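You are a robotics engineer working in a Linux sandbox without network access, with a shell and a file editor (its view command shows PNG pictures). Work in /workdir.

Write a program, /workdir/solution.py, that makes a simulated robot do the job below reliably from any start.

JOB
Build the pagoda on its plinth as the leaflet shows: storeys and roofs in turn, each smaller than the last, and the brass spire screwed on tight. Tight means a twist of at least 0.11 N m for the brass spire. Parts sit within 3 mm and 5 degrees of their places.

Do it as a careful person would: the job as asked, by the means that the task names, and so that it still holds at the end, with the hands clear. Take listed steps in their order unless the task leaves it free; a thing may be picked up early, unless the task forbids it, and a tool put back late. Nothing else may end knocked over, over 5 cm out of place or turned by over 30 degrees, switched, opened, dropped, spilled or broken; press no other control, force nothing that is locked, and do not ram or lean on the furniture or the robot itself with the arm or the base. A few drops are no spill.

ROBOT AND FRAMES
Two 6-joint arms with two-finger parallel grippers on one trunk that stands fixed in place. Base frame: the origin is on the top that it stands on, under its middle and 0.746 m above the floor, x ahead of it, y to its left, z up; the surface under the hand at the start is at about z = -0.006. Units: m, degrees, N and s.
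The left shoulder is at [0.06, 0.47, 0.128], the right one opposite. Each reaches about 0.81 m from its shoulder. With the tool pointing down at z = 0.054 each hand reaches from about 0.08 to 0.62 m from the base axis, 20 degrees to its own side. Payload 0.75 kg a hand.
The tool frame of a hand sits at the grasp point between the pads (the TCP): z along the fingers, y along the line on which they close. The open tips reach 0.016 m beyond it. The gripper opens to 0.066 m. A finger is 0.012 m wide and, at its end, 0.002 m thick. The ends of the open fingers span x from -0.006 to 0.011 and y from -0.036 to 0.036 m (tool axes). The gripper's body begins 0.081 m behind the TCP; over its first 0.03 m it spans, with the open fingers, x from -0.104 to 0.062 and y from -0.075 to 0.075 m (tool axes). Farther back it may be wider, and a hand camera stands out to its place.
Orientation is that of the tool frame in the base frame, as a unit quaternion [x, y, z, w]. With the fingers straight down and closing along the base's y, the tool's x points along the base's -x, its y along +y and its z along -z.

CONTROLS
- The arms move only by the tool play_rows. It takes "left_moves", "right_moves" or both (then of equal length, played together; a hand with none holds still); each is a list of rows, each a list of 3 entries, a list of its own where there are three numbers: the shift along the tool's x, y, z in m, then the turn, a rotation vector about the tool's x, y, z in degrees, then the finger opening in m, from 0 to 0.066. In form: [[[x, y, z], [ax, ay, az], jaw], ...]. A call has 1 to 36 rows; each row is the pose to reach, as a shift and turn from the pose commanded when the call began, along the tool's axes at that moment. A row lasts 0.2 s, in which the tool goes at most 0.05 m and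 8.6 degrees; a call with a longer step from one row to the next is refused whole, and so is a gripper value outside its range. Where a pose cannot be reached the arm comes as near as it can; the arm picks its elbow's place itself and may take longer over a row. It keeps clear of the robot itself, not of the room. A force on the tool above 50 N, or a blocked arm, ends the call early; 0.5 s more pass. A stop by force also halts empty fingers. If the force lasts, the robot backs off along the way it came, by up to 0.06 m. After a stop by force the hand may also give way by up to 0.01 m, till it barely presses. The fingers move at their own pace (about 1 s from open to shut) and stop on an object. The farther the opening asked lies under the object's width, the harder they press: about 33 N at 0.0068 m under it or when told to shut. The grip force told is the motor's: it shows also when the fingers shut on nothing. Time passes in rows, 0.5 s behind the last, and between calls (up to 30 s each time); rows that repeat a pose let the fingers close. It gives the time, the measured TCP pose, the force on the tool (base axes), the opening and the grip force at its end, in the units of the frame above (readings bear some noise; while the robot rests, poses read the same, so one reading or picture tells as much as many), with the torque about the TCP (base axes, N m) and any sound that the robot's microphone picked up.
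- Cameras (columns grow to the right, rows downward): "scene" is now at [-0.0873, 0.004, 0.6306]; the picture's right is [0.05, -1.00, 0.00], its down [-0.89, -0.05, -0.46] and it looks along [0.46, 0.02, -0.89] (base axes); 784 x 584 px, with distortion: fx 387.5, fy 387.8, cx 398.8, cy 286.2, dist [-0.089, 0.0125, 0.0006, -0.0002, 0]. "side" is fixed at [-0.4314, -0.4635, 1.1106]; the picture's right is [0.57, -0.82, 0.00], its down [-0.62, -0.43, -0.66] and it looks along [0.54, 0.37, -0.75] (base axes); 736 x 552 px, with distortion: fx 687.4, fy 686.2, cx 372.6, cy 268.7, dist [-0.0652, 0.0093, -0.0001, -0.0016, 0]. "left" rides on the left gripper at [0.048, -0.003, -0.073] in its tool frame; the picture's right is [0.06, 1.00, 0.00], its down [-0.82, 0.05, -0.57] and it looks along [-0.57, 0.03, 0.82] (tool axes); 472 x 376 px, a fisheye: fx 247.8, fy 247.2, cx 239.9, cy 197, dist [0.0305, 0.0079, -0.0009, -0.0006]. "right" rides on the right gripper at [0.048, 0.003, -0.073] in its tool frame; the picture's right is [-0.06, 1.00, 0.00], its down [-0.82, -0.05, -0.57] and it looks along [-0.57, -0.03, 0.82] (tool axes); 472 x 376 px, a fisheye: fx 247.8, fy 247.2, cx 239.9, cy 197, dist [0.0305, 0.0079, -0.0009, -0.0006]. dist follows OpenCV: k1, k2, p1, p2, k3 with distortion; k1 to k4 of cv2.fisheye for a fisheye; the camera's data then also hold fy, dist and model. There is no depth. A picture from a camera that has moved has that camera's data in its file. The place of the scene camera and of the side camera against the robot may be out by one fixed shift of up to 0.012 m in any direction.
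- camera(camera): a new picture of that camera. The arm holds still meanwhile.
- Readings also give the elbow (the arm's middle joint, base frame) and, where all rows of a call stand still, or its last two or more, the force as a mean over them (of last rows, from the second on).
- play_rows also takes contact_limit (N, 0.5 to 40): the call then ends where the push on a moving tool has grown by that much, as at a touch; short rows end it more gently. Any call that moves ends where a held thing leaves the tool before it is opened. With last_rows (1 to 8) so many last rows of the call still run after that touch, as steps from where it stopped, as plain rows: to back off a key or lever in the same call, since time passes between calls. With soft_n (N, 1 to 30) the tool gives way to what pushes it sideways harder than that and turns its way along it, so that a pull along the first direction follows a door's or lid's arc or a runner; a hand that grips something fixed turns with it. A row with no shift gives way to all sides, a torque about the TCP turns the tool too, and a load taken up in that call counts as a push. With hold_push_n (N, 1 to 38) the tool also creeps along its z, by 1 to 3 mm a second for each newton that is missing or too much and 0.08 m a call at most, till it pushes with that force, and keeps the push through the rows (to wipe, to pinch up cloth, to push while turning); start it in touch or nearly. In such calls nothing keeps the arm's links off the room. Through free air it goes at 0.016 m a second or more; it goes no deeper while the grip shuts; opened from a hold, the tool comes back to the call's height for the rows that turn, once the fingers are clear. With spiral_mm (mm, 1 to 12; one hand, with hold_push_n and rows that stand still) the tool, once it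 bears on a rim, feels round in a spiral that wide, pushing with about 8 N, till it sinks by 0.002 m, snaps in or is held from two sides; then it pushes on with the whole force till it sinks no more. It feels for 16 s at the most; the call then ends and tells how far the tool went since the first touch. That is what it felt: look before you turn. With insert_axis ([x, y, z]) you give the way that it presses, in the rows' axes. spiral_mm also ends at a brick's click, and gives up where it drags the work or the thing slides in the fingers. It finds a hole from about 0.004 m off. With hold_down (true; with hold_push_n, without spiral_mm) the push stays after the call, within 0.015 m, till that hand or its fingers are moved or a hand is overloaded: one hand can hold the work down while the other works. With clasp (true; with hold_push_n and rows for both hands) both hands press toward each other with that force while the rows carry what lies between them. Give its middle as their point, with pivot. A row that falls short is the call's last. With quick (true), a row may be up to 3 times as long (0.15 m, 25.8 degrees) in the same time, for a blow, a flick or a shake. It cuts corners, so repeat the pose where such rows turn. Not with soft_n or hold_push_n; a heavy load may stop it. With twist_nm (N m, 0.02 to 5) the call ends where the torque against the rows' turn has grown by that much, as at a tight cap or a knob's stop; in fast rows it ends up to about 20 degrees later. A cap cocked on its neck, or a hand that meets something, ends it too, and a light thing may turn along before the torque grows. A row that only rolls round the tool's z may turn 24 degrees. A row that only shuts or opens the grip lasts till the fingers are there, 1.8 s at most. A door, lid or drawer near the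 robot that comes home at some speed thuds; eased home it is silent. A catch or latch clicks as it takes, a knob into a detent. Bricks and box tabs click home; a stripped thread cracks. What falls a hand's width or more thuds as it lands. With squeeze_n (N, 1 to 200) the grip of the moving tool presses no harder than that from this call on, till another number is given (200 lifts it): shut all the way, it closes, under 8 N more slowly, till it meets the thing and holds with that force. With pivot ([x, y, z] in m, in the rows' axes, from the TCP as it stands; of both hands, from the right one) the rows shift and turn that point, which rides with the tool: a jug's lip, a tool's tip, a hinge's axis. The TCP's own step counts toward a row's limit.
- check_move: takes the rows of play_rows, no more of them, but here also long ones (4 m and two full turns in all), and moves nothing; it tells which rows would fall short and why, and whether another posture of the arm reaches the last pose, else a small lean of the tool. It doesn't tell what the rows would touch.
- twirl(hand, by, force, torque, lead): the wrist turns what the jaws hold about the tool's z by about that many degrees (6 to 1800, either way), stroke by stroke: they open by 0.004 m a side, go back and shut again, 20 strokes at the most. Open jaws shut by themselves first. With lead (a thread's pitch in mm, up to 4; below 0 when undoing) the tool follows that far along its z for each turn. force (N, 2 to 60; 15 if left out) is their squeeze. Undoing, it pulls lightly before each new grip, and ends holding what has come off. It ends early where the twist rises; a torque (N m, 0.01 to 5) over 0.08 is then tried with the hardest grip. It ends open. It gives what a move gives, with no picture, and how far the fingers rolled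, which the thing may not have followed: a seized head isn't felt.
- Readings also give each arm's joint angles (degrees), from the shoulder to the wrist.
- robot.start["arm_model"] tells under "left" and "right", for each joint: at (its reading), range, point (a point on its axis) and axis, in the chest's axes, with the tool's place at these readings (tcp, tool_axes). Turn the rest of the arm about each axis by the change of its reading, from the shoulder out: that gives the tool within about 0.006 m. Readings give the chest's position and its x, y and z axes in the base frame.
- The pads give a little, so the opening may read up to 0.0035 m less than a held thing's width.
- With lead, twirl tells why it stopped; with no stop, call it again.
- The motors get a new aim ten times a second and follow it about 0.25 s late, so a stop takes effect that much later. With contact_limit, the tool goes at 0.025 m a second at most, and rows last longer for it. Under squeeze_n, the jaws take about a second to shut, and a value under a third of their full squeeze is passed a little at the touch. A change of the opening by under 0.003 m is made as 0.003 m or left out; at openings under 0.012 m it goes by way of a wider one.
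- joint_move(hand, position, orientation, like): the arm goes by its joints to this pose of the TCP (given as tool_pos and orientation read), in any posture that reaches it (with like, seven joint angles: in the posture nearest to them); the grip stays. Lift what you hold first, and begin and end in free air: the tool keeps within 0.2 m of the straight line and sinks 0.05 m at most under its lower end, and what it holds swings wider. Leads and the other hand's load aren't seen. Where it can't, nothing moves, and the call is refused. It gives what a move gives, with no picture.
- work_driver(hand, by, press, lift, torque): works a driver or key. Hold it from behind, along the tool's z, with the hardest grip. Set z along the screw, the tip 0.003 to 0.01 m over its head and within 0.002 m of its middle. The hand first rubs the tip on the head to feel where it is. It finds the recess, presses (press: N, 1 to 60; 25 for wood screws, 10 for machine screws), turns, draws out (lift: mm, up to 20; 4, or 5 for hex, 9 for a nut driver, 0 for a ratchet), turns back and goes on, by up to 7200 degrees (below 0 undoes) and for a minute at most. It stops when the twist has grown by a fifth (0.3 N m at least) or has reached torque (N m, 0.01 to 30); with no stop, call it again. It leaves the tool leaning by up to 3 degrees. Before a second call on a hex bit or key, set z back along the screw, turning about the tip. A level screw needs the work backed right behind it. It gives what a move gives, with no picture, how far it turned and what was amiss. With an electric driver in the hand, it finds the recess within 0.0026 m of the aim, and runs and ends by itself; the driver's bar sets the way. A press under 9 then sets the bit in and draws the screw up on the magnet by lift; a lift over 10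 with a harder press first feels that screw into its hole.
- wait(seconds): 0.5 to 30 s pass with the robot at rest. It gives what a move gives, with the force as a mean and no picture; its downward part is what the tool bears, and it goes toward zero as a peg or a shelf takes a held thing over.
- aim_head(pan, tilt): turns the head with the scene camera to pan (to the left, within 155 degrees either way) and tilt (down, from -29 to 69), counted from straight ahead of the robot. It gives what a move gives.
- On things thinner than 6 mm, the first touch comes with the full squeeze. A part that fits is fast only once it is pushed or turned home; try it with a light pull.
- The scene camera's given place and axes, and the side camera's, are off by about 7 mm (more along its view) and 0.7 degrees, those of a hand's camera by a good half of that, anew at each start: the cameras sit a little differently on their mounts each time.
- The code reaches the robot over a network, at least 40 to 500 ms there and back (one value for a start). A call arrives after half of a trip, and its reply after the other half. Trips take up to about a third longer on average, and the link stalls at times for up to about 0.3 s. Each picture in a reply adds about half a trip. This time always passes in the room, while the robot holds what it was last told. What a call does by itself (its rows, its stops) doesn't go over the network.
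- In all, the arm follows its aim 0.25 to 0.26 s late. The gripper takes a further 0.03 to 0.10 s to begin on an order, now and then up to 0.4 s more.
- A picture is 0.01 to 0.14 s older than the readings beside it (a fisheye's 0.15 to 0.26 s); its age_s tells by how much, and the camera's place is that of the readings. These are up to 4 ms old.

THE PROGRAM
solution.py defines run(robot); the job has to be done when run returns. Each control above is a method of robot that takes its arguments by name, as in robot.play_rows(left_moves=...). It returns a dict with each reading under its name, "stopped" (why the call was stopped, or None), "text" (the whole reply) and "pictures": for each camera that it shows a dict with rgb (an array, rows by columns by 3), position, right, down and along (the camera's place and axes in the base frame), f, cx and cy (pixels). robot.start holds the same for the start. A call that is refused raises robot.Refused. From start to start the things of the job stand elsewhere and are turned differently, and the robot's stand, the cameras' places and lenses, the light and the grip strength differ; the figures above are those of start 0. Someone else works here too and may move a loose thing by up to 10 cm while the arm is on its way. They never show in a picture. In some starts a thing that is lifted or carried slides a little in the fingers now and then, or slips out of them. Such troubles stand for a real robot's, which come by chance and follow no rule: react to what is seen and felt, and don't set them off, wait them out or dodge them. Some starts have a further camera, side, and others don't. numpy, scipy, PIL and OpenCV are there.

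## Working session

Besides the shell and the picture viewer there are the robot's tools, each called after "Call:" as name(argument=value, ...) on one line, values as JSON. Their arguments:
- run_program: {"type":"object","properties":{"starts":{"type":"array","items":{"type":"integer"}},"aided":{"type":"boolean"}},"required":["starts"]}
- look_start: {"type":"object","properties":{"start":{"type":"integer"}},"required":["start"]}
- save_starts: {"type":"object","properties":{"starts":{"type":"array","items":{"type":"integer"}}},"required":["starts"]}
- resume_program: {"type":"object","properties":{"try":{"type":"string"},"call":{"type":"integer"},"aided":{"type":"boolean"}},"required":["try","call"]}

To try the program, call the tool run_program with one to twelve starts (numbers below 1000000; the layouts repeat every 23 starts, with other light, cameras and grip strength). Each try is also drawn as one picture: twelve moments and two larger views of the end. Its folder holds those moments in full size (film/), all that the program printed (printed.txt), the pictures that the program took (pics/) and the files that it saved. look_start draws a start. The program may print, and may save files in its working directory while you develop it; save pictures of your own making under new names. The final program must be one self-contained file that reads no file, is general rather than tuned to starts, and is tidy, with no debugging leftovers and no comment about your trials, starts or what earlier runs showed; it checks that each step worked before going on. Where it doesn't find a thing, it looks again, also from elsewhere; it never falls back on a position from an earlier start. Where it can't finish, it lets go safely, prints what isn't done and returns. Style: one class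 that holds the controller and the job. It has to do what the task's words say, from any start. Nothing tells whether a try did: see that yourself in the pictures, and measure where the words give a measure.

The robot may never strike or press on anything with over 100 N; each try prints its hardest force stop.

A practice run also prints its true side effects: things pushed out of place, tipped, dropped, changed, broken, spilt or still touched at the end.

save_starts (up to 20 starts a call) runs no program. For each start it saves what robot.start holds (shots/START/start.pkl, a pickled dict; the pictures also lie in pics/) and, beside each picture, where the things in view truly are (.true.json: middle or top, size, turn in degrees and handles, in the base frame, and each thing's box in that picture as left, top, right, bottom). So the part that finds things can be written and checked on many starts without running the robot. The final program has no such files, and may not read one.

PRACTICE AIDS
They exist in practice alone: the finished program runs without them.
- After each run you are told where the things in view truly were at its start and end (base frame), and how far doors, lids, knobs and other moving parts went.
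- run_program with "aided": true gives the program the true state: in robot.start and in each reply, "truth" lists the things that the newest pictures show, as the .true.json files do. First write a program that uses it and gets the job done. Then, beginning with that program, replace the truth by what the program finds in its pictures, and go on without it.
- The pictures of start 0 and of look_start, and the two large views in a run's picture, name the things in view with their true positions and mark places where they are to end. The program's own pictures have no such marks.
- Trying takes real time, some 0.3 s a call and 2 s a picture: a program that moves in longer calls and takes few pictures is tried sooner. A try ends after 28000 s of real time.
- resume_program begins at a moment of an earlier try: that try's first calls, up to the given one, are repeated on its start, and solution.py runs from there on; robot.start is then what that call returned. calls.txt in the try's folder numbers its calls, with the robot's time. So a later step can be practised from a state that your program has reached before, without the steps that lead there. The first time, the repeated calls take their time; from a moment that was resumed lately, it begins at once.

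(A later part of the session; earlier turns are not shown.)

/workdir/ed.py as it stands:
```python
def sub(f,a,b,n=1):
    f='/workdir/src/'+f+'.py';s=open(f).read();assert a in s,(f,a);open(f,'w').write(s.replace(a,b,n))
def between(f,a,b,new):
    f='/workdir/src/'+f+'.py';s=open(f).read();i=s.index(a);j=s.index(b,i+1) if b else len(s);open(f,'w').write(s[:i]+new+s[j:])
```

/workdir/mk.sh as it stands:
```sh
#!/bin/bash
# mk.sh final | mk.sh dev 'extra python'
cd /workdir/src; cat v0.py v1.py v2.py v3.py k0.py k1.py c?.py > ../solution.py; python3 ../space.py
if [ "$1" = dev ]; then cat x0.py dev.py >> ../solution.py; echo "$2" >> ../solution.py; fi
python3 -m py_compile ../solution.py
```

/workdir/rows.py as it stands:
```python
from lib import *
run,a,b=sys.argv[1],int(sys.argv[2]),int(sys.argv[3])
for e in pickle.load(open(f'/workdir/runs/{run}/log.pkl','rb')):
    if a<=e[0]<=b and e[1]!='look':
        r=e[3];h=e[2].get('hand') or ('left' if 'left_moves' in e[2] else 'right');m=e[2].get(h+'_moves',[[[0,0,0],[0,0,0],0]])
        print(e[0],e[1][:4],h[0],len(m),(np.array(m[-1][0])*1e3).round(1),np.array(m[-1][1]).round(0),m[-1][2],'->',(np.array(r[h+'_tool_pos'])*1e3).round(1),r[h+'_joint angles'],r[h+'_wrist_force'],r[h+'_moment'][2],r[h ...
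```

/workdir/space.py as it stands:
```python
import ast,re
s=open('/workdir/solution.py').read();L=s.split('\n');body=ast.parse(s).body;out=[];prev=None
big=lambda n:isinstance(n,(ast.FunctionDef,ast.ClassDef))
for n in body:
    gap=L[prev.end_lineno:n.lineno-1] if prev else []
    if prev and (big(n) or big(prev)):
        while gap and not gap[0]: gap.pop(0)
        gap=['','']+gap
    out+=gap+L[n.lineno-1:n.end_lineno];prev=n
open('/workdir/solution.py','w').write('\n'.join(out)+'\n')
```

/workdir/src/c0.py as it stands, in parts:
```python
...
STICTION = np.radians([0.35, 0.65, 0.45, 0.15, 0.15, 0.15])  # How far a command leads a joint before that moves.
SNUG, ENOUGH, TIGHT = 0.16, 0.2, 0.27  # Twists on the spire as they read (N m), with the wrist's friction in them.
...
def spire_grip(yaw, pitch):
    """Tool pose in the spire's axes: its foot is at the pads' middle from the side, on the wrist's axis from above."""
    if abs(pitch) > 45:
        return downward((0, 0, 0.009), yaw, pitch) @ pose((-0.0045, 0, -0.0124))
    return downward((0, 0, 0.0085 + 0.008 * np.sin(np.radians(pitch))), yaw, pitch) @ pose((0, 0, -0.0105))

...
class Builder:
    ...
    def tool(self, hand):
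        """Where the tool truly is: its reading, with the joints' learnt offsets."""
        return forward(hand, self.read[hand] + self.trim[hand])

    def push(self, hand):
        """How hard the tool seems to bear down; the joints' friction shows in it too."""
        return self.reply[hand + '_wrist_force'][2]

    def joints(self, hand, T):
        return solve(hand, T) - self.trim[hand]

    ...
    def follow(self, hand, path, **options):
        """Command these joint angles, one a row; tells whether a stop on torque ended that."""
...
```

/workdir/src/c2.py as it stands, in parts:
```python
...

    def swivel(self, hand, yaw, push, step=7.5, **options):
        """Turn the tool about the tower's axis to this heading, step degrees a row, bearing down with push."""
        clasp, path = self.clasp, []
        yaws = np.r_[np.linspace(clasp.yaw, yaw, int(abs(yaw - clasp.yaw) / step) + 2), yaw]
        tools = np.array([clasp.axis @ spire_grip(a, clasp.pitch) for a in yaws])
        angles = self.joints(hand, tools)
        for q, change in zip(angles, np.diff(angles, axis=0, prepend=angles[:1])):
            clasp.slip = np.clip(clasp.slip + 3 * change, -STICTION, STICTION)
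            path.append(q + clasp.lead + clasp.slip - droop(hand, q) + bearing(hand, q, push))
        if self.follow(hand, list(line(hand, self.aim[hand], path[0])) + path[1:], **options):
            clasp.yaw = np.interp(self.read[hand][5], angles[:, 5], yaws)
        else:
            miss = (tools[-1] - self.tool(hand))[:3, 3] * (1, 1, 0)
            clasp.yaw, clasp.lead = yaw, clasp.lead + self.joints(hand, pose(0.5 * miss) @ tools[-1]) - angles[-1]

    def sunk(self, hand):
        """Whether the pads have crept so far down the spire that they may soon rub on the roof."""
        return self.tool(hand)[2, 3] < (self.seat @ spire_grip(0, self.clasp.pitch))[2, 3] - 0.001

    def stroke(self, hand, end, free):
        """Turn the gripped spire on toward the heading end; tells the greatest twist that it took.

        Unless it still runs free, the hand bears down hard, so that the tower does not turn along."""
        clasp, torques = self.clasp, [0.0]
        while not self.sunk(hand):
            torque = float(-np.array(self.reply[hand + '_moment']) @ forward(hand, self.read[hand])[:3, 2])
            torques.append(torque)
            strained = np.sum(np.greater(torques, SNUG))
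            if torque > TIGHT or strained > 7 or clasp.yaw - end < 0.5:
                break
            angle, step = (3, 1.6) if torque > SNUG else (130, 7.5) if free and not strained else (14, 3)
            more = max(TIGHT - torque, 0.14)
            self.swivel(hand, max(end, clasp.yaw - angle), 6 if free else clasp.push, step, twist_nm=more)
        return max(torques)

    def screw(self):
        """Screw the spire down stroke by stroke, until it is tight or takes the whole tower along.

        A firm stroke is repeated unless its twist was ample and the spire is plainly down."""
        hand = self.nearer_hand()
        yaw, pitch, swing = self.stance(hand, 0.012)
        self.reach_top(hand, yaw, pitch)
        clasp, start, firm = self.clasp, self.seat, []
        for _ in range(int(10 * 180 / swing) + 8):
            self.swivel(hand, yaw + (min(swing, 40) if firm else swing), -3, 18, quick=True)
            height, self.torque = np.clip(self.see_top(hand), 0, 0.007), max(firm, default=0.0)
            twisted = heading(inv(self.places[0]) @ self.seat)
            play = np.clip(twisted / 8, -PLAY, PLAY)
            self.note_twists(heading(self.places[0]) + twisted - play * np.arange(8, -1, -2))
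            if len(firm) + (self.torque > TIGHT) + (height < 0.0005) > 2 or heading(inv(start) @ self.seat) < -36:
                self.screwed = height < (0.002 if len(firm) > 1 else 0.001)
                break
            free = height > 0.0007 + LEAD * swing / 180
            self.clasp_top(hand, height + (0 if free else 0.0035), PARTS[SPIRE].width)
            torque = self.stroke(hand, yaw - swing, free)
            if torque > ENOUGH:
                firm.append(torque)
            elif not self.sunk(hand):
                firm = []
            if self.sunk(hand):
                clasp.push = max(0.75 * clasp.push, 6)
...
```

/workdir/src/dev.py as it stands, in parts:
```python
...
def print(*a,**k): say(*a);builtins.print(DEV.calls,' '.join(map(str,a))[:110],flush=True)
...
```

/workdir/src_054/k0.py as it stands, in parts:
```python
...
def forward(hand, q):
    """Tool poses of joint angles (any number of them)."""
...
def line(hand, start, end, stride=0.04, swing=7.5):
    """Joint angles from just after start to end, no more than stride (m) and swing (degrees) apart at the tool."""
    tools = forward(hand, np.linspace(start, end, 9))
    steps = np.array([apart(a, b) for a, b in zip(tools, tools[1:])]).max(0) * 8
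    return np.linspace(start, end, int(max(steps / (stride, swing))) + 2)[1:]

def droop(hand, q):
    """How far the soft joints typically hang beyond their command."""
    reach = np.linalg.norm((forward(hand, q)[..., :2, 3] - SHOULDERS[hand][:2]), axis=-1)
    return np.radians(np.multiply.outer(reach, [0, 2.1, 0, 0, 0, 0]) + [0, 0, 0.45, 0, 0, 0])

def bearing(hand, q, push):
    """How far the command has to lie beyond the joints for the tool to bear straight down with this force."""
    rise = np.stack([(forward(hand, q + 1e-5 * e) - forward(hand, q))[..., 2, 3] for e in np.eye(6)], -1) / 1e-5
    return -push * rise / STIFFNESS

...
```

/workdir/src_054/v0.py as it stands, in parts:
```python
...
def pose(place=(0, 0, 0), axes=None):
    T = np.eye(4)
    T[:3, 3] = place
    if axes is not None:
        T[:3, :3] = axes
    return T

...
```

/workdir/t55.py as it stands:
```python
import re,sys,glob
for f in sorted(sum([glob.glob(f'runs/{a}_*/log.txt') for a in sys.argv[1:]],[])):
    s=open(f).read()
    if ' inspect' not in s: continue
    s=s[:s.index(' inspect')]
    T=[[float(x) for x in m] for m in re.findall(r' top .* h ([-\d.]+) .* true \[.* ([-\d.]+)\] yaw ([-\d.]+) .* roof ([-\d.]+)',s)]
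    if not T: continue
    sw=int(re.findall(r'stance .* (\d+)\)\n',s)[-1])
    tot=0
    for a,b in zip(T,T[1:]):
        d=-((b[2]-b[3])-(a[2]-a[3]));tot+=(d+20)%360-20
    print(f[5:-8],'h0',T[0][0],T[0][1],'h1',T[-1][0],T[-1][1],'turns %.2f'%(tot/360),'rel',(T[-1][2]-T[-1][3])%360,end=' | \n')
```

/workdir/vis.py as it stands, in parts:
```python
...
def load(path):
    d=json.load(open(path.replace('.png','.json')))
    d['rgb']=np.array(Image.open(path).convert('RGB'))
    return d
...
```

```bash
cd /workdir && cat > t59.py <<'EOF'
import pickle,glob,sys,re,numpy as np,os
from types import SimpleNamespace
from multiprocessing import Pool
from scipy.spatial.transform import Rotation
def f(d):
    L=pickle.load(open(d+'/log.pkl','rb'))
    s=open(d+'/log.txt').read()
    if ' inspect' in s: s=s[:s.index(' inspect')]
    T=[[float(x) for x in m] for m in re.findall(r'(\d+)  top .* h ([-\d.]+) .* true \[.* ([-\d.]+)\] yaw ([-\d.]+) .* roof ([-\d.]+) .* plinth ([-\d.]+)',s)]
    if len(T)<3: return ''
    tot=0;out=[]
    for a,b in zip(T,T[1:]):
        left=2160-tot
        P=[e for e in L if e[1]=='play_rows' and a[0]<e[0]<b[0]]
        h='left' if 'left_moves' in P[0][2] else 'right'
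        q0=None;o=[]
        for e in P:
            R=Rotation.from_quat(e[3][h+'_orientation']).as_matrix();y=np.degrees(np.arctan2(R[1,1],R[0,1]))
            if 'twist_nm' in e[2]:
                left+=(y-q0+180)%360-180
                M=-np.array(e[3][h+'_moment'])@R[:,2]
                if e[3]['stopped'] or left<0 or M>.16: o.append('%d:%02d%s'%(-left,round(100*M),'!%02d'%round(100*e[2]['twist_nm']) if e[3]['stopped'] else ''));msg=e[3]['stopped']
                if e[3]['stopped'] and len(sys.argv)==2: print(e[3]['stopped'])
            q0=y
        if o: out.append(' '.join(o[:12])+' (P%d)'%((b[5]-a[5]+180)%360-180))
        dd=-((b[3]-b[4])-(a[3]-a[4]));tot+=(dd+20)%360-20
    return d[5:].replace('_start','.')+' '+' | '.join(out[:2])
if __name__=='__main__':
    ds=sorted(d for a in sys.argv[1:] for d in glob.glob(f'runs/{a}*') if os.path.exists(d+'/log.pkl'))
    print('\n'.join(x for x in Pool(4).map(f,ds) if x))
EOF
python3 t59.py 055_start278; python3 t59.py 041 042 052 055
```

```text
stopped in row 4 (right hand): the torque grew by the amount asked; the commanded pose is now the measured one
stopped in row 7 (right hand): the torque grew by the amount asked; the commanded pose is now the measured one
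055.278 2:11 8:07!16 21:16!20 34:29 (P-27)
041.173 1:18 4:25 7:25 9:33 (P-15)
041.207 -355:17 -323:17 -320:17 -303:18 -300:16 -297:18 -280:19 -277:17 (P0) | -72:21 -69:19 -66:18 -49:17 -46:18 -29:17 -26:22 -23:22 (P0)
041.208 -533:18 -529:21 -526:20 -523:19 -520:19 -504:22 -501:19 -498:20 (P0) | -391:24 -388:18 -385:20 -382:18 -379:19 -376:17 -373:19 -370:22 (P0)
041.209 -416:18 -414:19 -411:25 -408:20 -405:20 -402:20 -399:24 -396:17 (P0) | 9:11 23:08 36:32 (P0)
041.210 -5:19 -2:18 0:14 7:10!16 20:41 (P-6)
041.211 -391:17 -374:20 (P-1) | -171:16 -168:17 -165:17 -162:17 -145:19 -142:22 -139:23 -136:21 (P-2)
041.212 11:15 25:12 39:20 41:21 45:22 48:25 50:32 (P-13)
041.213 11:18 14:18 17:19 19:23 22:25 25:29 28:34 (P-4)
041.214 9:19 12:25 15:29 17:32 (P-3)
041.215 2:13 15:24 18:28 21:36 (P0)
041.216 3:12 17:20 20:19 23:20 26:07 34:01!23 47:33 (P-12)
041.217 -17:22 -14:24 -11:25 -8:29 -5:32 (P0)
042.218 12:21 15:23 17:28 20:30 24:31 (P-16)
042.219 -266:19 -235:17 -218:16 -215:18 -212:21 -209:21 -206:17 -203:18 (P0) | -13:22 -10:26 -8:26 -5:27 -2:32 (P-4)
042.220 4:16 8:07!14 20:55 (P-8)
042.221 4:04 18:13 31:12!17 45:50 (P-8)
042.222 -283:17 (P0) | -58:17 (P0)
042.223 -465:19 -392:20 -389:17 (P-1) | -321:18 -290:19 -287:19 -284:19 -281:18 -264:18 -261:16 -244:18 (P-1)
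042.224 -1611:17 (P0) | -248:17 -132:16 (P0)
042.225 0:16 3:20 6:19 8:23 11:26 14:28 17:33 (P-11)
042.226 -249:19 -191:19 -188:18 -185:18 -182:19 -165:17 -162:21 -160:20 (P0) | -50:18 -33:17 -2:19 0:21 2:27 5:26 8:27 11:25 (P0)
042.227 -128:19 (P0) | 7:03 21:21 23:11!14 26:38 (P-6)
042.228 9:06 23:11 37:33 (P0)
042.229 1:17 (P-1) | 8:30 11:26 13:36 (P-1)
052.264 6:08 20:15 (P0) | 13:26 (P0)
052.265 9:17 12:22 14:28 18:28 20:26 23:28 26:31 (P-19)
052.266 8:11 22:13 (P0) | 13:21 16:23 19:26 22:31 (P-7)
052.267 12:09 26:17 29:22 32:28 35:29 38:32 (P-8) | 13:16 (P0)
052.268 -1807:20 (P0) | -231:17 (P0)
052.269 6:09!18 19:30 (P-2)
052.270 -6:17 10:19 13:16 26:21 (P0) | 12:26 16:25 19:26 21:33 (P0)
052.271 0:08 14:17 17:22 19:14!14 20:31 (P-3)
052.272 11:19 14:15 28:24 (P-2) | 12:18 15:18 18:19 21:26 24:18 27:10 41:25 (P0)
052.273 8:02 (P0) | 8:15 22:20 25:17 28:12 42:25 (P0)
052.274 11:14 25:28 (P0) | 13:21 16:20 19:23 22:27 25:31 (P0)
052.275 7:16 (P0) | 9:15 20:09!15 33:31 (P-5)
055.264 12:19 15:14 29:10 43:26 46:33 (P0)
055.267 -8:16 7:22 10:23 13:27 16:24 19:27 22:27 24:28 (P-19)
055.276 0:08 14:19 17:16 31:14 42:13!14 55:27 (P-14)
055.277 10:09 24:17 27:26 30:33 (P-2)
055.278 2:11 8:07!16 21:16!20 34:29 (P-27)
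055.279 0:11 13:21 16:25 19:25 22:36 (P-7)
055.280 12:25 15:28 (P0)
055.281 5:08 19:16 27:18!14 29:33 (P-2)
055.282 
055.283 4:16 9:14!14 14:24!14 14:25!14 14:21!14 14:20!14 15:27!14 (P-1)
```

```bash
cd /workdir && cat > /tmp/e.py <<'EOF'
import sys;sys.path.insert(0,'/workdir')
from ed import *
between('c2','        clasp, torques = self.clasp, [0.0]','    def screw(','''        clasp, torques, stopped = self.clasp, [0.0], False
        while not self.sunk(hand):
            torque = TIGHT if stopped else -np.dot(self.reply[hand + '_moment'], forward(hand, self.read[hand])[:3, 2])
            torques.append(float(torque))
            strained = np.sum(np.greater(torques, SNUG))
            if torque >= TIGHT or strained > 7 or clasp.yaw - end < 0.5:
                break
            angle, step = (3, 1.6) if torque > SNUG else (7, 2) if strained else (130, 7.5) if free else (14, 3)
            stopped = self.swivel(hand, max(end, clasp.yaw - angle), 6 if free else clasp.push, step, twist_nm=TIGHT)
        return max(torques)

''')
sub('c2','(self.torque > TIGHT)','(self.torque >= TIGHT)')
sub('c2','free = height > 0.0007 +','free = height > 0.0009 +')
between('c2','    def swivel(','    def sunk(','''    def swivel(self, hand, yaw, push, step=7.5, **options):
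        """Turn the tool about the tower's axis to this heading, step degrees a row, bearing down with push.

        Tells whether a stop on torque ended that."""
        clasp, path = self.clasp, []
        yaws = np.r_[np.linspace(clasp.yaw, yaw, int(abs(yaw - clasp.yaw) / step) + 2), yaw]
        tools = np.array([clasp.axis @ spire_grip(a, clasp.pitch) for a in yaws])
        angles = self.joints(hand, tools)
        for q, change in zip(angles, np.diff(angles, axis=0, prepend=angles[:1])):
            clasp.slip = np.clip(clasp.slip + 3 * change, -STICTION, STICTION)
            path.append(q + clasp.lead + clasp.slip - droop(hand, q) + bearing(hand, q, push))
        if self.follow(hand, list(line(hand, self.aim[hand], path[0])) + path[1:], **options):
            clasp.yaw = np.interp(self.read[hand][5], angles[:, 5], yaws)
            return True
        miss = (tools[-1] - self.tool(hand))[:3, 3] * (1, 1, 0)
        clasp.yaw, clasp.lead = yaw, clasp.lead + self.joints(hand, pose(0.5 * miss) @ tools[-1]) - angles[-1]
        return False

''')
EOF
python3 /tmp/e.py; ./mk.sh dev 'VERBOSE=False'; awk 'length>120' src/c?.py; python3 -c "print([(s,s%23) for s in range(284,310)])"
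```

```text
[(284, 8), (285, 9), (286, 10), (287, 11), (288, 12), (289, 13), (290, 14), (291, 15), (292, 16), (293, 17), (294, 18), (295, 19), (296, 20), (297, 21), (298, 22), (299, 0), (300, 1), (301, 2), (302, 3), (303, 4), (304, 5), (305, 6), (306, 7), (307, 8), (308, 9), (309, 10)]
```

Call:
run_program(starts=[282,284,285,286,287,290,291,293,294,296,297,298], aided=true)

```text
start 282: the program ran to its end; ended at 1106 s after 644 calls; force stops 0; side effects: none; picture: runs/058_start282/film.png
truly, at the start (base frame, m): pagoda plinth middle [0.337, 0.159, 0.014], turned -169.0 degrees; largest pagoda storey middle [0.272, -0.194, 0.014], turned -86.0 degrees; largest pagoda roof middle [0.308, 0.488, 0.013], turned -11.0 degrees; second largest pagoda storey middle [0.379, 0.317, 0.014], turned -159.0 degrees; second largest pagoda roof middle [0.341, -0.026, 0.013], turned 149.0 degrees; second smallest pagoda storey middle [0.434, -0.145, 0.014], turned -150.0 degrees; second smallest pagoda roof middle [0.137, 0.205, 0.013], turned 160.0 degrees; smallest pagoda storey middle [0.465, 0.406, 0.014], turned -164.0 degrees; smallest pagoda roof middle [0.169, -0.296, 0.012], turned 3.0 degrees; brass spire middle [0.379, -0.291, 0.002], turned -139.0 degrees; pagoda leaflet middle [0.623, 0.076, 0.126], turned -82.0 degrees
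truly, at the end (base frame, m): pagoda plinth middle [0.337, 0.159, 0.014], turned -169.0 degrees; largest pagoda storey middle [0.337, 0.159, 0.045], turned 8.0 degrees; largest pagoda roof middle [0.337, 0.159, 0.074], turned -80.0 degrees; second largest pagoda storey middle [0.337, 0.159, 0.103], turned -170.0 degrees; second largest pagoda roof middle [0.337, 0.16, 0.132], turned -168.0 degrees; second smallest pagoda storey middle [0.338, 0.16, 0.161], turned -168.0 degrees; second smallest pagoda roof middle [0.337, 0.16, 0.19], turned 101.0 degrees; smallest pagoda storey middle [0.338, 0.16, 0.219], turned 101.0 degrees; smallest pagoda roof middle [0.338, 0.16, 0.247], turned -79.0 degrees; brass spire middle [0.338, 0.16, 0.284], turned -124.0 degrees
18 Trouble: the storey 1 needs another grip
644 The pagoda is built; the twist on the spire read 0.27 N m.

start 284: the program ran to its end; ended at 1211 s after 632 calls; force stops 0; side effects: none; picture: runs/058_start284/film.png
truly, at the start (base frame, m): pagoda plinth middle [0.215, 0.187, 0.011], turned -8.0 degrees; largest pagoda storey middle [0.138, -0.053, 0.01], turned 61.0 degrees; largest pagoda roof middle [0.502, 0.507, 0.009], turned -78.0 degrees; second largest pagoda storey middle [0.348, 0.403, 0.01], turned -134.0 degrees; second largest pagoda roof middle [0.425, -0.041, 0.009], turned -48.0 degrees; second smallest pagoda storey middle [0.197, -0.289, 0.01], turned 167.0 degrees; second smallest pagoda roof middle [0.455, 0.103, 0.009], turned -82.0 degrees; smallest pagoda storey middle [0.411, 0.296, 0.01], turned 156.0 degrees; smallest pagoda roof middle [0.028, -0.276, 0.009], turned -4.0 degrees; brass spire middle [0.254, -0.122, -0.002], turned -163.0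 degrees; pagoda leaflet middle [0.682, 0.021, 0.123], turned -105.0 degrees
truly, at the end (base frame, m): pagoda plinth middle [0.215, 0.186, 0.011], turned -8.0 degrees; largest pagoda storey middle [0.215, 0.186, 0.041], turned 82.0 degrees; largest pagoda roof middle [0.215, 0.186, 0.07], turned 171.0 degrees; second largest pagoda storey middle [0.215, 0.187, 0.099], turned 171.0 degrees; second largest pagoda roof middle [0.215, 0.187, 0.128], turned -99.0 degrees; second smallest pagoda storey middle [0.215, 0.187, 0.157], turned 83.0 degrees; second smallest pagoda roof middle [0.214, 0.187, 0.186], turned -97.0 degrees; smallest pagoda storey middle [0.214, 0.187, 0.215], turned 83.0 degrees; smallest pagoda roof middle [0.214, 0.186, 0.244], turned -98.0 degrees; brass spire middle [0.214, 0.186, 0.281], turned -128.0 degrees; notebook middle [0.555, -0.578, -0.003], turned 71.0 degrees
632 The pagoda is built; the twist on the spire read 0.30 N m.

start 285: the program ran to its end; ended at 1144 s after 621 calls; force stops 0; side effects: none; picture: runs/058_start285/film.png
truly, at the start (base frame, m): pagoda plinth middle [0.133, 0.107, 0.015], turned -169.0 degrees; largest pagoda storey middle [0.262, -0.026, 0.015], turned 12.0 degrees; largest pagoda roof middle [0.44, 0.434, 0.014], turned -63.0 degrees; second largest pagoda storey middle [0.147, 0.315, 0.015], turned 32.0 degrees; second largest pagoda roof middle [0.36, -0.226, 0.014], turned 2.0 degrees; second smallest pagoda storey middle [0.182, -0.269, 0.015], turned 107.0 degrees; second smallest pagoda roof middle [0.354, 0.212, 0.014], turned 163.0 degrees; smallest pagoda storey middle [0.416, -0.104, 0.015], turned -88.0 degrees; smallest pagoda roof middle [0.201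, -0.366, 0.013], turned 56.0 degrees; brass spire middle [0.486, -0.335, 0.003], turned -31.0 degrees; pagoda leaflet middle [0.644, 0.047, 0.127], turned -87.0 degrees
truly, at the end (base frame, m): pagoda plinth middle [0.132, 0.106, 0.015], turned -169.0 degrees; largest pagoda roof middle [0.132, 0.107, 0.075], turned -170.0 degrees; second largest pagoda storey middle [0.132, 0.107, 0.104], turned 10.0 degrees; second largest pagoda roof middle [0.132, 0.106, 0.133], turned 99.0 degrees; second smallest pagoda storey middle [0.132, 0.106, 0.162], turned 99.0 degrees; second smallest pagoda roof middle [0.132, 0.106, 0.191], turned 101.0 degrees; smallest pagoda storey middle [0.133, 0.106, 0.22], turned -79.0 degrees; smallest pagoda roof middle [0.133, 0.105, 0.248], turned 11.0 degrees; brass spire middle [0.133, 0.105, 0.285], turned 165.0 degrees; pen pot middle [0.635, 0.647, 0.044], turned -87.0 degrees
621 The pagoda is built; the twist on the spire read 0.30 N m.

start 286: the program ran to its end; ended at 1342 s after 667 calls; force stops 0; side effects: none; picture: runs/058_start286/film.png
truly, at the start (base frame, m): pagoda plinth middle [0.22, -0.012, 0.014], turned 2.0 degrees; largest pagoda storey middle [0.32, -0.474, 0.014], turned -112.0 degrees; largest pagoda roof middle [0.455, 0.303, 0.013], turned 121.0 degrees; second largest pagoda storey middle [0.427, 0.05, 0.014], turned -28.0 degrees; second largest pagoda roof middle [0.493, -0.114, 0.013], turned 119.0 degrees; second smallest pagoda storey middle [0.497, -0.402, 0.014], turned -90.0 degrees; second smallest pagoda roof middle [0.138, 0.266, 0.013], turned -120.0 degrees; smallest pagoda storey middle [0.247, -0.188, 0.014], turned 103.0 degrees; smallest pagoda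 roof middle [0.34, -0.309, 0.012], turned 4.0 degrees; brass spire middle [0.192, -0.288, 0.002], turned 162.0 degrees; pagoda leaflet middle [0.692, 0.037, 0.126], turned -81.0 degrees
truly, at the end (base frame, m): pagoda plinth middle [0.217, -0.008, 0.014], turned -3.0 degrees; largest pagoda storey middle [0.216, -0.008, 0.045], turned -5.0 degrees; largest pagoda roof middle [0.216, -0.008, 0.074], turned 88.0 degrees; second largest pagoda storey middle [0.216, -0.008, 0.103], turned -93.0 degrees; second largest pagoda roof middle [0.216, -0.008, 0.131], turned 177.0 degrees; second smallest pagoda storey middle [0.216, -0.007, 0.16], turned -3.0 degrees; second smallest pagoda roof middle [0.215, -0.008, 0.189], turned 177.0 degrees; smallest pagoda storey middle [0.215, -0.007, 0.218], turned 87.0 degrees; smallest pagoda roof middle [0.216, -0.007, 0.247], turned -3.0 degrees; brass spire middle [0.216, -0.007, 0.284], turned 177.0 degrees
667 The pagoda is built; the twist on the spire read 0.27 N m.

start 287: the program ran to its end; ended at 1135 s after 585 calls; force stops 0; side effects: none; picture: runs/058_start287/film.png
truly, at the start (base frame, m): pagoda plinth middle [0.169, 0.128, 0.015], turned -60.0 degrees; largest pagoda storey middle [0.123, -0.148, 0.015], turned -171.0 degrees; largest pagoda roof middle [0.278, 0.355, 0.014], turned 143.0 degrees; second largest pagoda storey middle [-0.037, 0.206, 0.015], turned 36.0 degrees; second largest pagoda roof middle [0.352, 0.05, 0.014], turned -75.0 degrees; second smallest pagoda storey middle [0.263, -0.166, 0.015], turned 88.0 degrees; second smallest pagoda roof middle [0.368, 0.208, 0.014], turned -167.0 degrees; smallest pagoda storey middle [0.022, 0.327, 0.015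], turned -100.0 degrees; smallest pagoda roof middle [0.327, -0.39, 0.013], turned 123.0 degrees; brass spire middle [0.513, -0.303, 0.003], turned -115.0 degrees; pagoda leaflet middle [0.583, 0.126, 0.127], turned -80.0 degrees
truly, at the end (base frame, m): pagoda plinth middle [0.171, 0.124, 0.015], turned -65.0 degrees; largest pagoda storey middle [0.171, 0.124, 0.046], turned -155.0 degrees; largest pagoda roof middle [0.171, 0.124, 0.075], turned 113.0 degrees; second largest pagoda storey middle [0.171, 0.125, 0.104], turned 113.0 degrees; second largest pagoda roof middle [0.171, 0.125, 0.133], turned -65.0 degrees; second smallest pagoda roof middle [0.171, 0.124, 0.191], turned -154.0 degrees; smallest pagoda storey middle [0.171, 0.124, 0.22], turned -154.0 degrees; smallest pagoda roof middle [0.171, 0.124, 0.248], turned 115.0 degrees; brass spire middle [0.171, 0.124, 0.285], turned -112.0 degrees; pen pot middle [0.493, 0.775, 0.044], turned -77.0 degrees
298 Trouble: the right arm stopped short: stopped in row 5 (right hand): the held thing left the tool; the command
326 Trouble: the roof 4 is not where it was
585 The pagoda is built; the twist on the spire read 0.29 N m.

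start 290: the program ran to its end; ended at 1206 s after 674 calls; force stops 0; side effects: none; picture: runs/058_start290/film.png
truly, at the start (base frame, m): pagoda plinth middle [0.252, -0.008, 0.02], turned 94.0 degrees; largest pagoda storey middle [0.148, -0.252, 0.02], turned -54.0 degrees; largest pagoda roof middle [0.41, 0.347, 0.019], turned 83.0 degrees; second largest pagoda storey middle [0.173, 0.346, 0.02], turned 84.0 degrees; second largest pagoda roof middle [0.485, -0.06, 0.019], turned -154.0 degrees; second smallest pagoda storey middle [0.272, -0.22, 0.02], turned 117.0 degrees; second smallest pagoda roof middle [0.481, 0.181, 0.019], turned 173.0 degrees; smallest pagoda storey middle [0.329, 0.22, 0.02], turned -25.0 degrees; smallest pagoda roof middle [0.493, -0.416, 0.018], turned 103.0 degrees; brass spire middle [0.357, -0.264, 0.008], turned 119.0 degrees; pagoda leaflet middle [0.722, 0.074, 0.132], turned -85.0 degrees
truly, at the end (base frame, m): pagoda plinth middle [0.25, -0.011, 0.02], turned 83.0 degrees; largest pagoda storey middle [0.25, -0.011, 0.051], turned -8.0 degrees; largest pagoda roof middle [0.251, -0.01, 0.08], turned -9.0 degrees; second largest pagoda storey middle [0.25, -0.01, 0.109], turned -9.0 degrees; second largest pagoda roof middle [0.25, -0.01, 0.137], turned -98.0 degrees; second smallest pagoda storey middle [0.25, -0.01, 0.166], turned 172.0 degrees; second smallest pagoda roof middle [0.251, -0.01, 0.195], turned 83.0 degrees; smallest pagoda storey middle [0.251, -0.01, 0.224], turned -7.0 degrees; smallest pagoda roof middle [0.251, -0.009, 0.253], turned 173.0 degrees; brass spire middle [0.251, -0.009, 0.29], turned -160.0 degrees
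98 Trouble: the storey 2 is not where it was
674 The pagoda is built; the twist on the spire read 0.34 N m.

start 291: the program ran to its end; ended at 1361 s after 681 calls; force stops 0; side effects: none; picture: runs/058_start291/film.png
truly, at the start (base frame, m): pagoda plinth middle [0.299, 0.005, 0.02], turned -21.0 degrees; largest pagoda storey middle [0.222, -0.209, 0.02], turned -54.0 degrees; largest pagoda roof middle [0.41, 0.347, 0.019], turned -49.0 degrees; second largest pagoda storey middle [0.108, 0.305, 0.02], turned 57.0 degrees; second largest pagoda roof middle [0.366, -0.196, 0.019], turned 127.0 degrees; second smallest pagoda storey middle [0.106, -0.091, 0.02], turned 21.0 degrees; second smallest pagoda roof middle [0.384, 0.154, 0.019], turned -11.0 degrees; smallest pagoda storey middle [0.12, 0.021, 0.02], turned 14.0 degrees; smallest pagoda roof middle [0.123, -0.308, 0.018], turned -115.0 degrees; brass spire middle [-0.048, -0.215, 0.008], turned -143.0 degrees; pagoda leaflet middle [0.625, -0.095, 0.133], turned -92.0 degrees
truly, at the end (base frame, m): pagoda plinth middle [0.301, 0.004, 0.02], turned -25.0 degrees; largest pagoda storey middle [0.301, 0.004, 0.051], turned -24.0 degrees; largest pagoda roof middle [0.301, 0.004, 0.08], turned -23.0 degrees; second largest pagoda storey middle [0.301, 0.004, 0.109], turned 155.0 degrees; second largest pagoda roof middle [0.301, 0.004, 0.138], turned 155.0 degrees; second smallest pagoda storey middle [0.301, 0.003, 0.167], turned -25.0 degrees; second smallest pagoda roof middle [0.301, 0.004, 0.196], turned 65.0 degrees; smallest pagoda storey middle [0.301, 0.003, 0.225], turned 155.0 degrees; smallest pagoda roof middle [0.3, 0.003, 0.253], turned -25.0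 degrees; brass spire middle [0.3, 0.003, 0.291], turned -139.0 degrees; notebook middle [0.542, -0.65, 0.006], turned -103.0 degrees
621 Trouble: the fingers missed the top of the tower
681 The pagoda is built; the twist on the spire read 0.28 N m.

start 293: the program ran to its end; ended at 1207 s after 664 calls; force stops 0; side effects: none; picture: runs/058_start293/film.png
truly, at the start (base frame, m): pagoda plinth middle [0.341, -0.059, 0.018], turned -6.0 degrees; largest pagoda storey middle [0.027, -0.184, 0.017], turned 7.0 degrees; largest pagoda roof middle [0.327, 0.463, 0.016], turned 6.0 degrees; second largest pagoda storey middle [0.212, 0.24, 0.017], turned 25.0 degrees; second largest pagoda roof middle [0.25, -0.239, 0.016], turned -98.0 degrees; second smallest pagoda storey middle [0.069, -0.303, 0.017], turned 148.0 degrees; second smallest pagoda roof middle [0.305, 0.105, 0.016], turned -75.0 degrees; smallest pagoda storey middle [0.162, 0.014, 0.017], turned -124.0 degrees; smallest pagoda roof middle [0.219, -0.385, 0.016], turned 165.0 degrees; brass spire middle [0.13, -0.091, 0.005], turned 90.0 degrees; pagoda leaflet middle [0.583, -0.033, 0.13], turned -76.0 degrees
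truly, at the end (base frame, m): pagoda plinth middle [0.343, -0.053, 0.018], turned -15.0 degrees; largest pagoda storey middle [0.342, -0.053, 0.048], turned -15.0 degrees; largest pagoda roof middle [0.342, -0.052, 0.077], turned -16.0 degrees; second largest pagoda storey middle [0.342, -0.052, 0.106], turned -106.0 degrees; second largest pagoda roof middle [0.342, -0.052, 0.135], turned -104.0 degrees; second smallest pagoda storey middle [0.342, -0.052, 0.164], turned 167.0 degrees; second smallest pagoda roof middle [0.342, -0.052, 0.193], turned -13.0 degrees; smallest pagoda storey middle [0.343, -0.052, 0.222], turned -103.0 degrees; smallest pagoda roof middle [0.343, -0.052, 0.251], turned 76.0 degrees; brass spire middle [0.343, -0.052, 0.288], turned -30.0 degrees; notebook middle [0.606, -0.583, 0.004], turned -97.0 degrees
364 Trouble: the spire needs another grip
664 The pagoda is built; the twist on the spire read 0.27 N m.

start 294: the program ran to its end; ended at 1246 s after 641 calls; force stops 0; side effects: none; picture: runs/058_start294/film.png
truly, at the start (base frame, m): pagoda plinth middle [0.246, 0.021, 0.012], turned 45.0 degrees; largest pagoda storey middle [0.243, -0.39, 0.012], turned 63.0 degrees; largest pagoda roof middle [0.428, 0.367, 0.011], turned 60.0 degrees; second largest pagoda storey middle [0.211, 0.29, 0.012], turned -169.0 degrees; second largest pagoda roof middle [0.456, -0.25, 0.011], turned 171.0 degrees; second smallest pagoda storey middle [0.094, -0.154, 0.012], turned 171.0 degrees; second smallest pagoda roof middle [0.44, 0.203, 0.011], turned -30.0 degrees; smallest pagoda storey middle [0.41, 0.089, 0.012], turned 144.0 degrees; smallest pagoda roof middle [0.337, -0.242, 0.01], turned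 -96.0 degrees; brass spire middle [0.274, -0.316, 0.0], turned 167.0 degrees; pagoda leaflet middle [0.654, 0.049, 0.125], turned -100.0 degrees
truly, at the end (base frame, m): pagoda plinth middle [0.246, 0.021, 0.012], turned 44.0 degrees; largest pagoda storey middle [0.246, 0.021, 0.043], turned 45.0 degrees; largest pagoda roof middle [0.246, 0.022, 0.072], turned 43.0 degrees; second largest pagoda storey middle [0.246, 0.022, 0.101], turned -136.0 degrees; second largest pagoda roof middle [0.246, 0.022, 0.13], turned -136.0 degrees; second smallest pagoda storey middle [0.245, 0.022, 0.159], turned -136.0 degrees; second smallest pagoda roof middle [0.246, 0.022, 0.188], turned -47.0 degrees; smallest pagoda storey middle [0.246, 0.022, 0.217], turned -137.0 degrees; smallest pagoda roof middle [0.246, 0.021, 0.245], turned -45.0 degrees; brass spire middle [0.246, 0.021, 0.283], turned -145.0 degrees
357 Trouble: the spire needs another grip
641 The pagoda is built; the twist on the spire read 0.29 N m.

start 296: the program ran to its end; ended at 1352 s after 617 calls; force stops 0; side effects: none; picture: runs/058_start296/film.png
truly, at the start (base frame, m): pagoda plinth middle [0.187, 0.004, 0.02], turned -112.0 degrees; largest pagoda storey middle [0.298, -0.24, 0.02], turned -168.0 degrees; largest pagoda roof middle [0.383, 0.404, 0.019], turned 158.0 degrees; second largest pagoda storey middle [0.35, 0.049, 0.02], turned -82.0 degrees; second largest pagoda roof middle [0.147, -0.179, 0.019], turned -71.0 degrees; second smallest pagoda storey middle [0.269, -0.369, 0.02], turned -161.0 degrees; second smallest pagoda roof middle [0.224, 0.209, 0.019], turned 61.0 degrees; smallest pagoda storey middle [0.19, 0.353, 0.02], turned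 -148.0 degrees; smallest pagoda roof middle [0.379, -0.053, 0.018], turned -87.0 degrees; brass spire middle [0.343, -0.153, 0.008], turned -98.0 degrees; pagoda leaflet middle [0.6, 0.035, 0.132], turned -83.0 degrees; pen pot middle [0.522, 0.7, 0.049], turned -79.0 degrees
truly, at the end (base frame, m): pagoda plinth middle [0.187, 0.004, 0.02], turned -112.0 degrees; largest pagoda storey middle [0.187, 0.004, 0.051], turned -114.0 degrees; largest pagoda roof middle [0.187, 0.004, 0.08], turned 67.0 degrees; second largest pagoda storey middle [0.187, 0.004, 0.109], turned -23.0 degrees; second largest pagoda roof middle [0.187, 0.004, 0.138], turned -111.0 degrees; second smallest pagoda storey middle [0.186, 0.004, 0.167], turned -111.0 degrees; second smallest pagoda roof middle [0.186, 0.004, 0.196], turned -22.0 degrees; smallest pagoda storey middle [0.185, 0.004, 0.225], turned 68.0 degrees; smallest pagoda roof middle [0.185, 0.004, 0.253], turned -112.0 degrees; brass spire middle [0.185, 0.004, 0.29], turned -113.0 degrees; pen pot middle [0.522, 0.7, 0.049], turned -79.0 degrees
617 The pagoda is built; the twist on the spire read 0.28 N m.

start 297: the program ran to its end; ended at 1360 s after 785 calls; force stops 0; side effects: none; picture: runs/058_start297/film.png
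truly, at the start (base frame, m): pagoda plinth middle [0.424, -0.065, 0.013], turned -172.0 degrees; largest pagoda storey middle [0.172, -0.307, 0.012], turned -50.0 degrees; largest pagoda roof middle [0.422, 0.371, 0.011], turned 168.0 degrees; second largest pagoda storey middle [0.174, 0.244, 0.012], turned -113.0 degrees; second largest pagoda roof middle [0.397, 0.158, 0.011], turned -101.0 degrees; second smallest pagoda storey middle [0.271, 0.015, 0.012], turned -153.0 degrees; second smallest pagoda roof middle [0.252, 0.437, 0.011], turned 36.0 degrees; smallest pagoda storey middle [0.268, 0.084, 0.012], turned -88.0 degrees; smallest pagoda roof middle [0.393, -0.246, 0.011], turned -70.0 degrees; brass spire middle [0.608, -0.154, 0.0], turned 117.0 degrees; pagoda leaflet middle [0.7, 0.126, 0.125], turned -90.0 degrees
truly, at the end (base frame, m): pagoda plinth middle [0.424, -0.065, 0.013], turned -172.0 degrees; largest pagoda storey middle [0.424, -0.065, 0.043], turned -83.0 degrees; largest pagoda roof middle [0.423, -0.065, 0.072], turned -173.0 degrees; second largest pagoda storey middle [0.423, -0.065, 0.101], turned -172.0 degrees; second largest pagoda roof middle [0.423, -0.064, 0.13], turned -82.0 degrees; second smallest pagoda storey middle [0.423, -0.065, 0.159], turned -81.0 degrees; second smallest pagoda roof middle [0.424, -0.065, 0.188], turned 9.0 degrees; smallest pagoda storey middle [0.424, -0.065, 0.217], turned -81.0 degrees; smallest pagoda roof middle [0.424, -0.065, 0.245], turned -172.0 degrees; brass spire middle [0.424, -0.065, 0.283], turned -103.0 degrees
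68 Trouble: the left arm stopped short: stopped in row 7 (left hand): the held thing left the tool; the commanded
383 Trouble: the spire needs another grip
785 The pagoda is built; the twist on the spire read 0.32 N m.

start 298: the program ran to its end; ended at 1308 s after 692 calls; force stops 0; side effects: none; picture: runs/058_start298/film.png
truly, at the start (base frame, m): pagoda plinth middle [0.4, -0.074, 0.016], turned 143.0 degrees; largest pagoda storey middle [0.525, 0.07, 0.015], turned 89.0 degrees; largest pagoda roof middle [0.334, 0.473, 0.014], turned -119.0 degrees; second largest pagoda storey middle [0.198, 0.307, 0.015], turned -107.0 degrees; second largest pagoda roof middle [0.197, -0.268, 0.014], turned 126.0 degrees; second smallest pagoda storey middle [0.403, -0.324, 0.015], turned -31.0 degrees; second smallest pagoda roof middle [0.324, 0.21, 0.014], turned 4.0 degrees; smallest pagoda storey middle [0.435, 0.093, 0.015], turned 89.0 degrees; smallest pagoda roof middle [0.54, -0.24, 0.014], turned 131.0 degrees; brass spire middle [0.291, 0.075, 0.003], turned 136.0 degrees; pagoda leaflet middle [0.681, 0.166, 0.128], turned -80.0 degrees
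truly, at the end (base frame, m): pagoda plinth middle [0.402, -0.074, 0.016], turned 139.0 degrees; largest pagoda storey middle [0.402, -0.074, 0.046], turned 50.0 degrees; largest pagoda roof middle [0.401, -0.074, 0.075], turned 140.0 degrees; second largest pagoda storey middle [0.401, -0.075, 0.104], turned 140.0 degrees; second largest pagoda roof middle [0.401, -0.075, 0.133], turned 139.0 degrees; second smallest pagoda storey middle [0.401, -0.074, 0.162], turned -42.0 degrees; second smallest pagoda roof middle [0.401, -0.074, 0.191], turned 50.0 degrees; smallest pagoda storey middle [0.402, -0.074, 0.22], turned 50.0 degrees; smallest pagoda roof middle [0.402, -0.074, 0.249], turned 141.0 degrees; brass spire middle [0.402, -0.074, 0.286], turned -116.0 degrees
692 The pagoda is built; the twist on the spire read 0.28 N m.
```

```bash
cd /workdir && python3 t59.py 058 zzz; python3 t55.py 058 | cut -c1-60; awk '$1>=570 && $1<=660' runs/058_start291/log.txt | sed 's/true.*roof/roof/' | cut -c1-130; python3 rows.py 058_start291 616 623 | cut -c1-175
```

```text
058.282 8:17 11:27 (P0)
058.284 2:17 5:18 7:26 11:30 (P0)
058.285 4:20 7:24 9:30 (P0)
058.286 0:04 6:03 (P0) | 1:09 15:11 29:15 43:13 57:22 60:26 63:27 65:27 69:25 72:23 74:24 78:27 (P-22)
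058.287 10:21 13:26 16:29 (P-5)
058.290 5:10 19:10 (P0) | 14:15 28:26 31:21 34:29 (P-5)
058.291 -1881:19 (P0) | 4:09 18:13 (P0)
058.293 0:14 14:11 28:20 30:22 34:23 36:27 (P-9)
058.294 3:10 17:11 22:13 (P0) | 13:18 16:27 18:29 (P-1)
058.296 7:10 20:13 26:11 (P0) | 6:13 19:14 33:23 36:28 (P0)
058.297 2:08 16:09 30:06 44:20 47:21 50:20 (P0) | 12:12 25:32 (P0)
058.298 -354:16 (P0) | 12:03 26:12 (P0)
058_start282 h0 6.0 5.0 h1 -0.5 -1.0 turns 6.00 rel 315.0 | 
058_start284 h0 6.1 6.0 h1 0.0 1.0 turns 6.00 rel 330.0 | 
058_start285 h0 5.4 5.0 h1 0.2 -1.0 turns 6.00 rel 154.0 | 
058_start286 h0 6.0 6.0 h1 0.1 0.0 turns 6.00 rel 180.0 | 
058_start287 h0 5.7 5.0 h1 -0.0 -1.0 turns 6.00 rel 132.0 | 
058_start290 h0 5.7 6.0 h1 0.4 0.0 turns 6.00 rel 27.0 | 
058_start291 h0 6.1 6.0 h1 0.0 0.0 turns 6.00 rel 245.0 | 
058_start293 h0 6.0 6.0 h1 0.2 0.0 turns 6.00 rel 254.0 | 
058_start294 h0 6.1 6.0 h1 -0.3 0.0 turns 6.00 rel 261.0 | 
058_start296 h0 5.7 5.0 h1 0.1 -1.0 turns 6.00 rel 358.0 | 
058_start297 h0 5.8 6.0 h1 -0.0 0.0 turns 6.00 rel 69.0 | 
058_start298 h0 6.0 6.0 h1 -0.1 0.0 turns 6.00 rel 102.0 | 
580  top 0.65 0.74 h 0.4 [302.3   3.  257. ] 92.4 roof 2.0 0 plinth -21.0 t 1137.3
599  top 0.61 0.69 h 0.2 [302.8   2.2 257. ] 86.7 roof -3.0 0 plinth -21.0 t 1177.1
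612   swivel -132.5 16 [1.2 0.3 1.2] M 0.13 [-2.8, 3.3, 14.9] 0.022
618  top 0.60 0.74 h -0.5 [303.1   1.1 257.4] 82.1 roof -8.0 0 plinth -21.0 t 1217.2
621 Trouble: the fingers missed the top of the tower
622 stance ('left', 0.012) (np.float64(-62.4680871780627), 30, 70)
623  top 0.60 0.71 h -0.3 [302.8   2.9 256.9] 81.8 roof -8.0 0 plinth -21.0 t 1226.3
625  top 0.60 0.75 h -0.3 [302.7   2.7 257. ] 81.9 roof -8.0 0 plinth -21.0 t 1228.8
629   swivel -6.5 16 [-0.6  2.6 -1.7] M 0.15 [0.7, -5.3, 13.9] 0.022
631   swivel -34.5 16 [-0.5  2.3 -2.1] M 0.15 [0.3, -3.1, 11.7] 0.022
632   swivel -48.5 16 [-0.1  2.2 -3.1] M 0.17 [0.0, -3.5, 13.1] 0.0212
633   swivel -51.5 16 [ 0.2  1.5 -3.1] M 0.15 [0.7, -2.8, 12.1] 0.0212
634   swivel -58.5 16 [-0.2  1.4 -3.4] M 0.28 [-0.2, -1.2, 12.3] 0.0212
635   swivel -58.5 0 [ 2.3 -1.4 -1.9] M 0.16 [-0.9, 1.0, -3.8] 0.0212
640  top 0.65 0.74 h 0.0 [303.7   2.2 256.4] 45.2 roof -44.0 0 plinth -25.0 t 1261.1
643 inspect 4.01 [0. 0.] [0. 0.] 0.55 0.58 0.49 0.52 0.46 0.53 0.58 0.48 0.52 0.46 0.53 [ -2.5  -5.1  -8.1 -11.1 -14.1 -17.1 -18.3
645  top 0.65 0.77 h 0.0 [303.6   2.2 256.4] 45.5 roof -44.0 0 plinth -25.0 t 1275.1
616 play l 3 [-0.  0.  0.] [0. 0. 0.] 0.066 -> [302.1   5.6 279.4] [64.4, 15.1, 0.0, 64.6, -5.2, 72.7, 9.1] [2.2, -4.2, 3.4] -0.07 0.0659 
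617 play l 6 [ -3.1 -10.1  -5. ] [-30.  -3. -58.] 0.066 -> [291.    1.1 291.2] [74.7, 36.2, 0.0, 28.3, -31.2, 107.2, 73.0] [-1.4, 6.3, -4.3] -0.05 0.0659 
619 play l 6 [-4.7  5.3  1.7] [-1.  1.  0.] 0.066 -> [293.6   1.6 283. ] [74.2, 37.8, 0.0, 26.9, -30.9, 108.5, 72.4] [2.4, -7.8, 2.9] -0.02 0.0659 
620 play l 6 [-2.8  1.7 -1.1] [ 0. -0. -0.] 0.066 -> [295.5   3.8 284.9] [73.9, 37.1, 0.0, 27.7, -30.9, 108.2, 72.5] [2.4, -7.5, 3.4] 0.01 0.0659 
621 play l 3 [0. 0. 0.] [ 0.  0. -0.] 0.0 -> [294.3   5.7 291.9] [74.0, 36.1, 0.0, 28.1, -30.8, 107.9, 72.8] [-0.4, -3.6, 2.5] 0.03 0.0 
622 play l 3 [0. 0. 0.] [ 0.  0. -0.] 0.066 -> [295.1   5.4 288.4] [73.9, 36.1, 0.0, 28.9, -30.7, 107.5, 72.8] [1.0, -6.3, 3.2] 0.0 0.0659 
```

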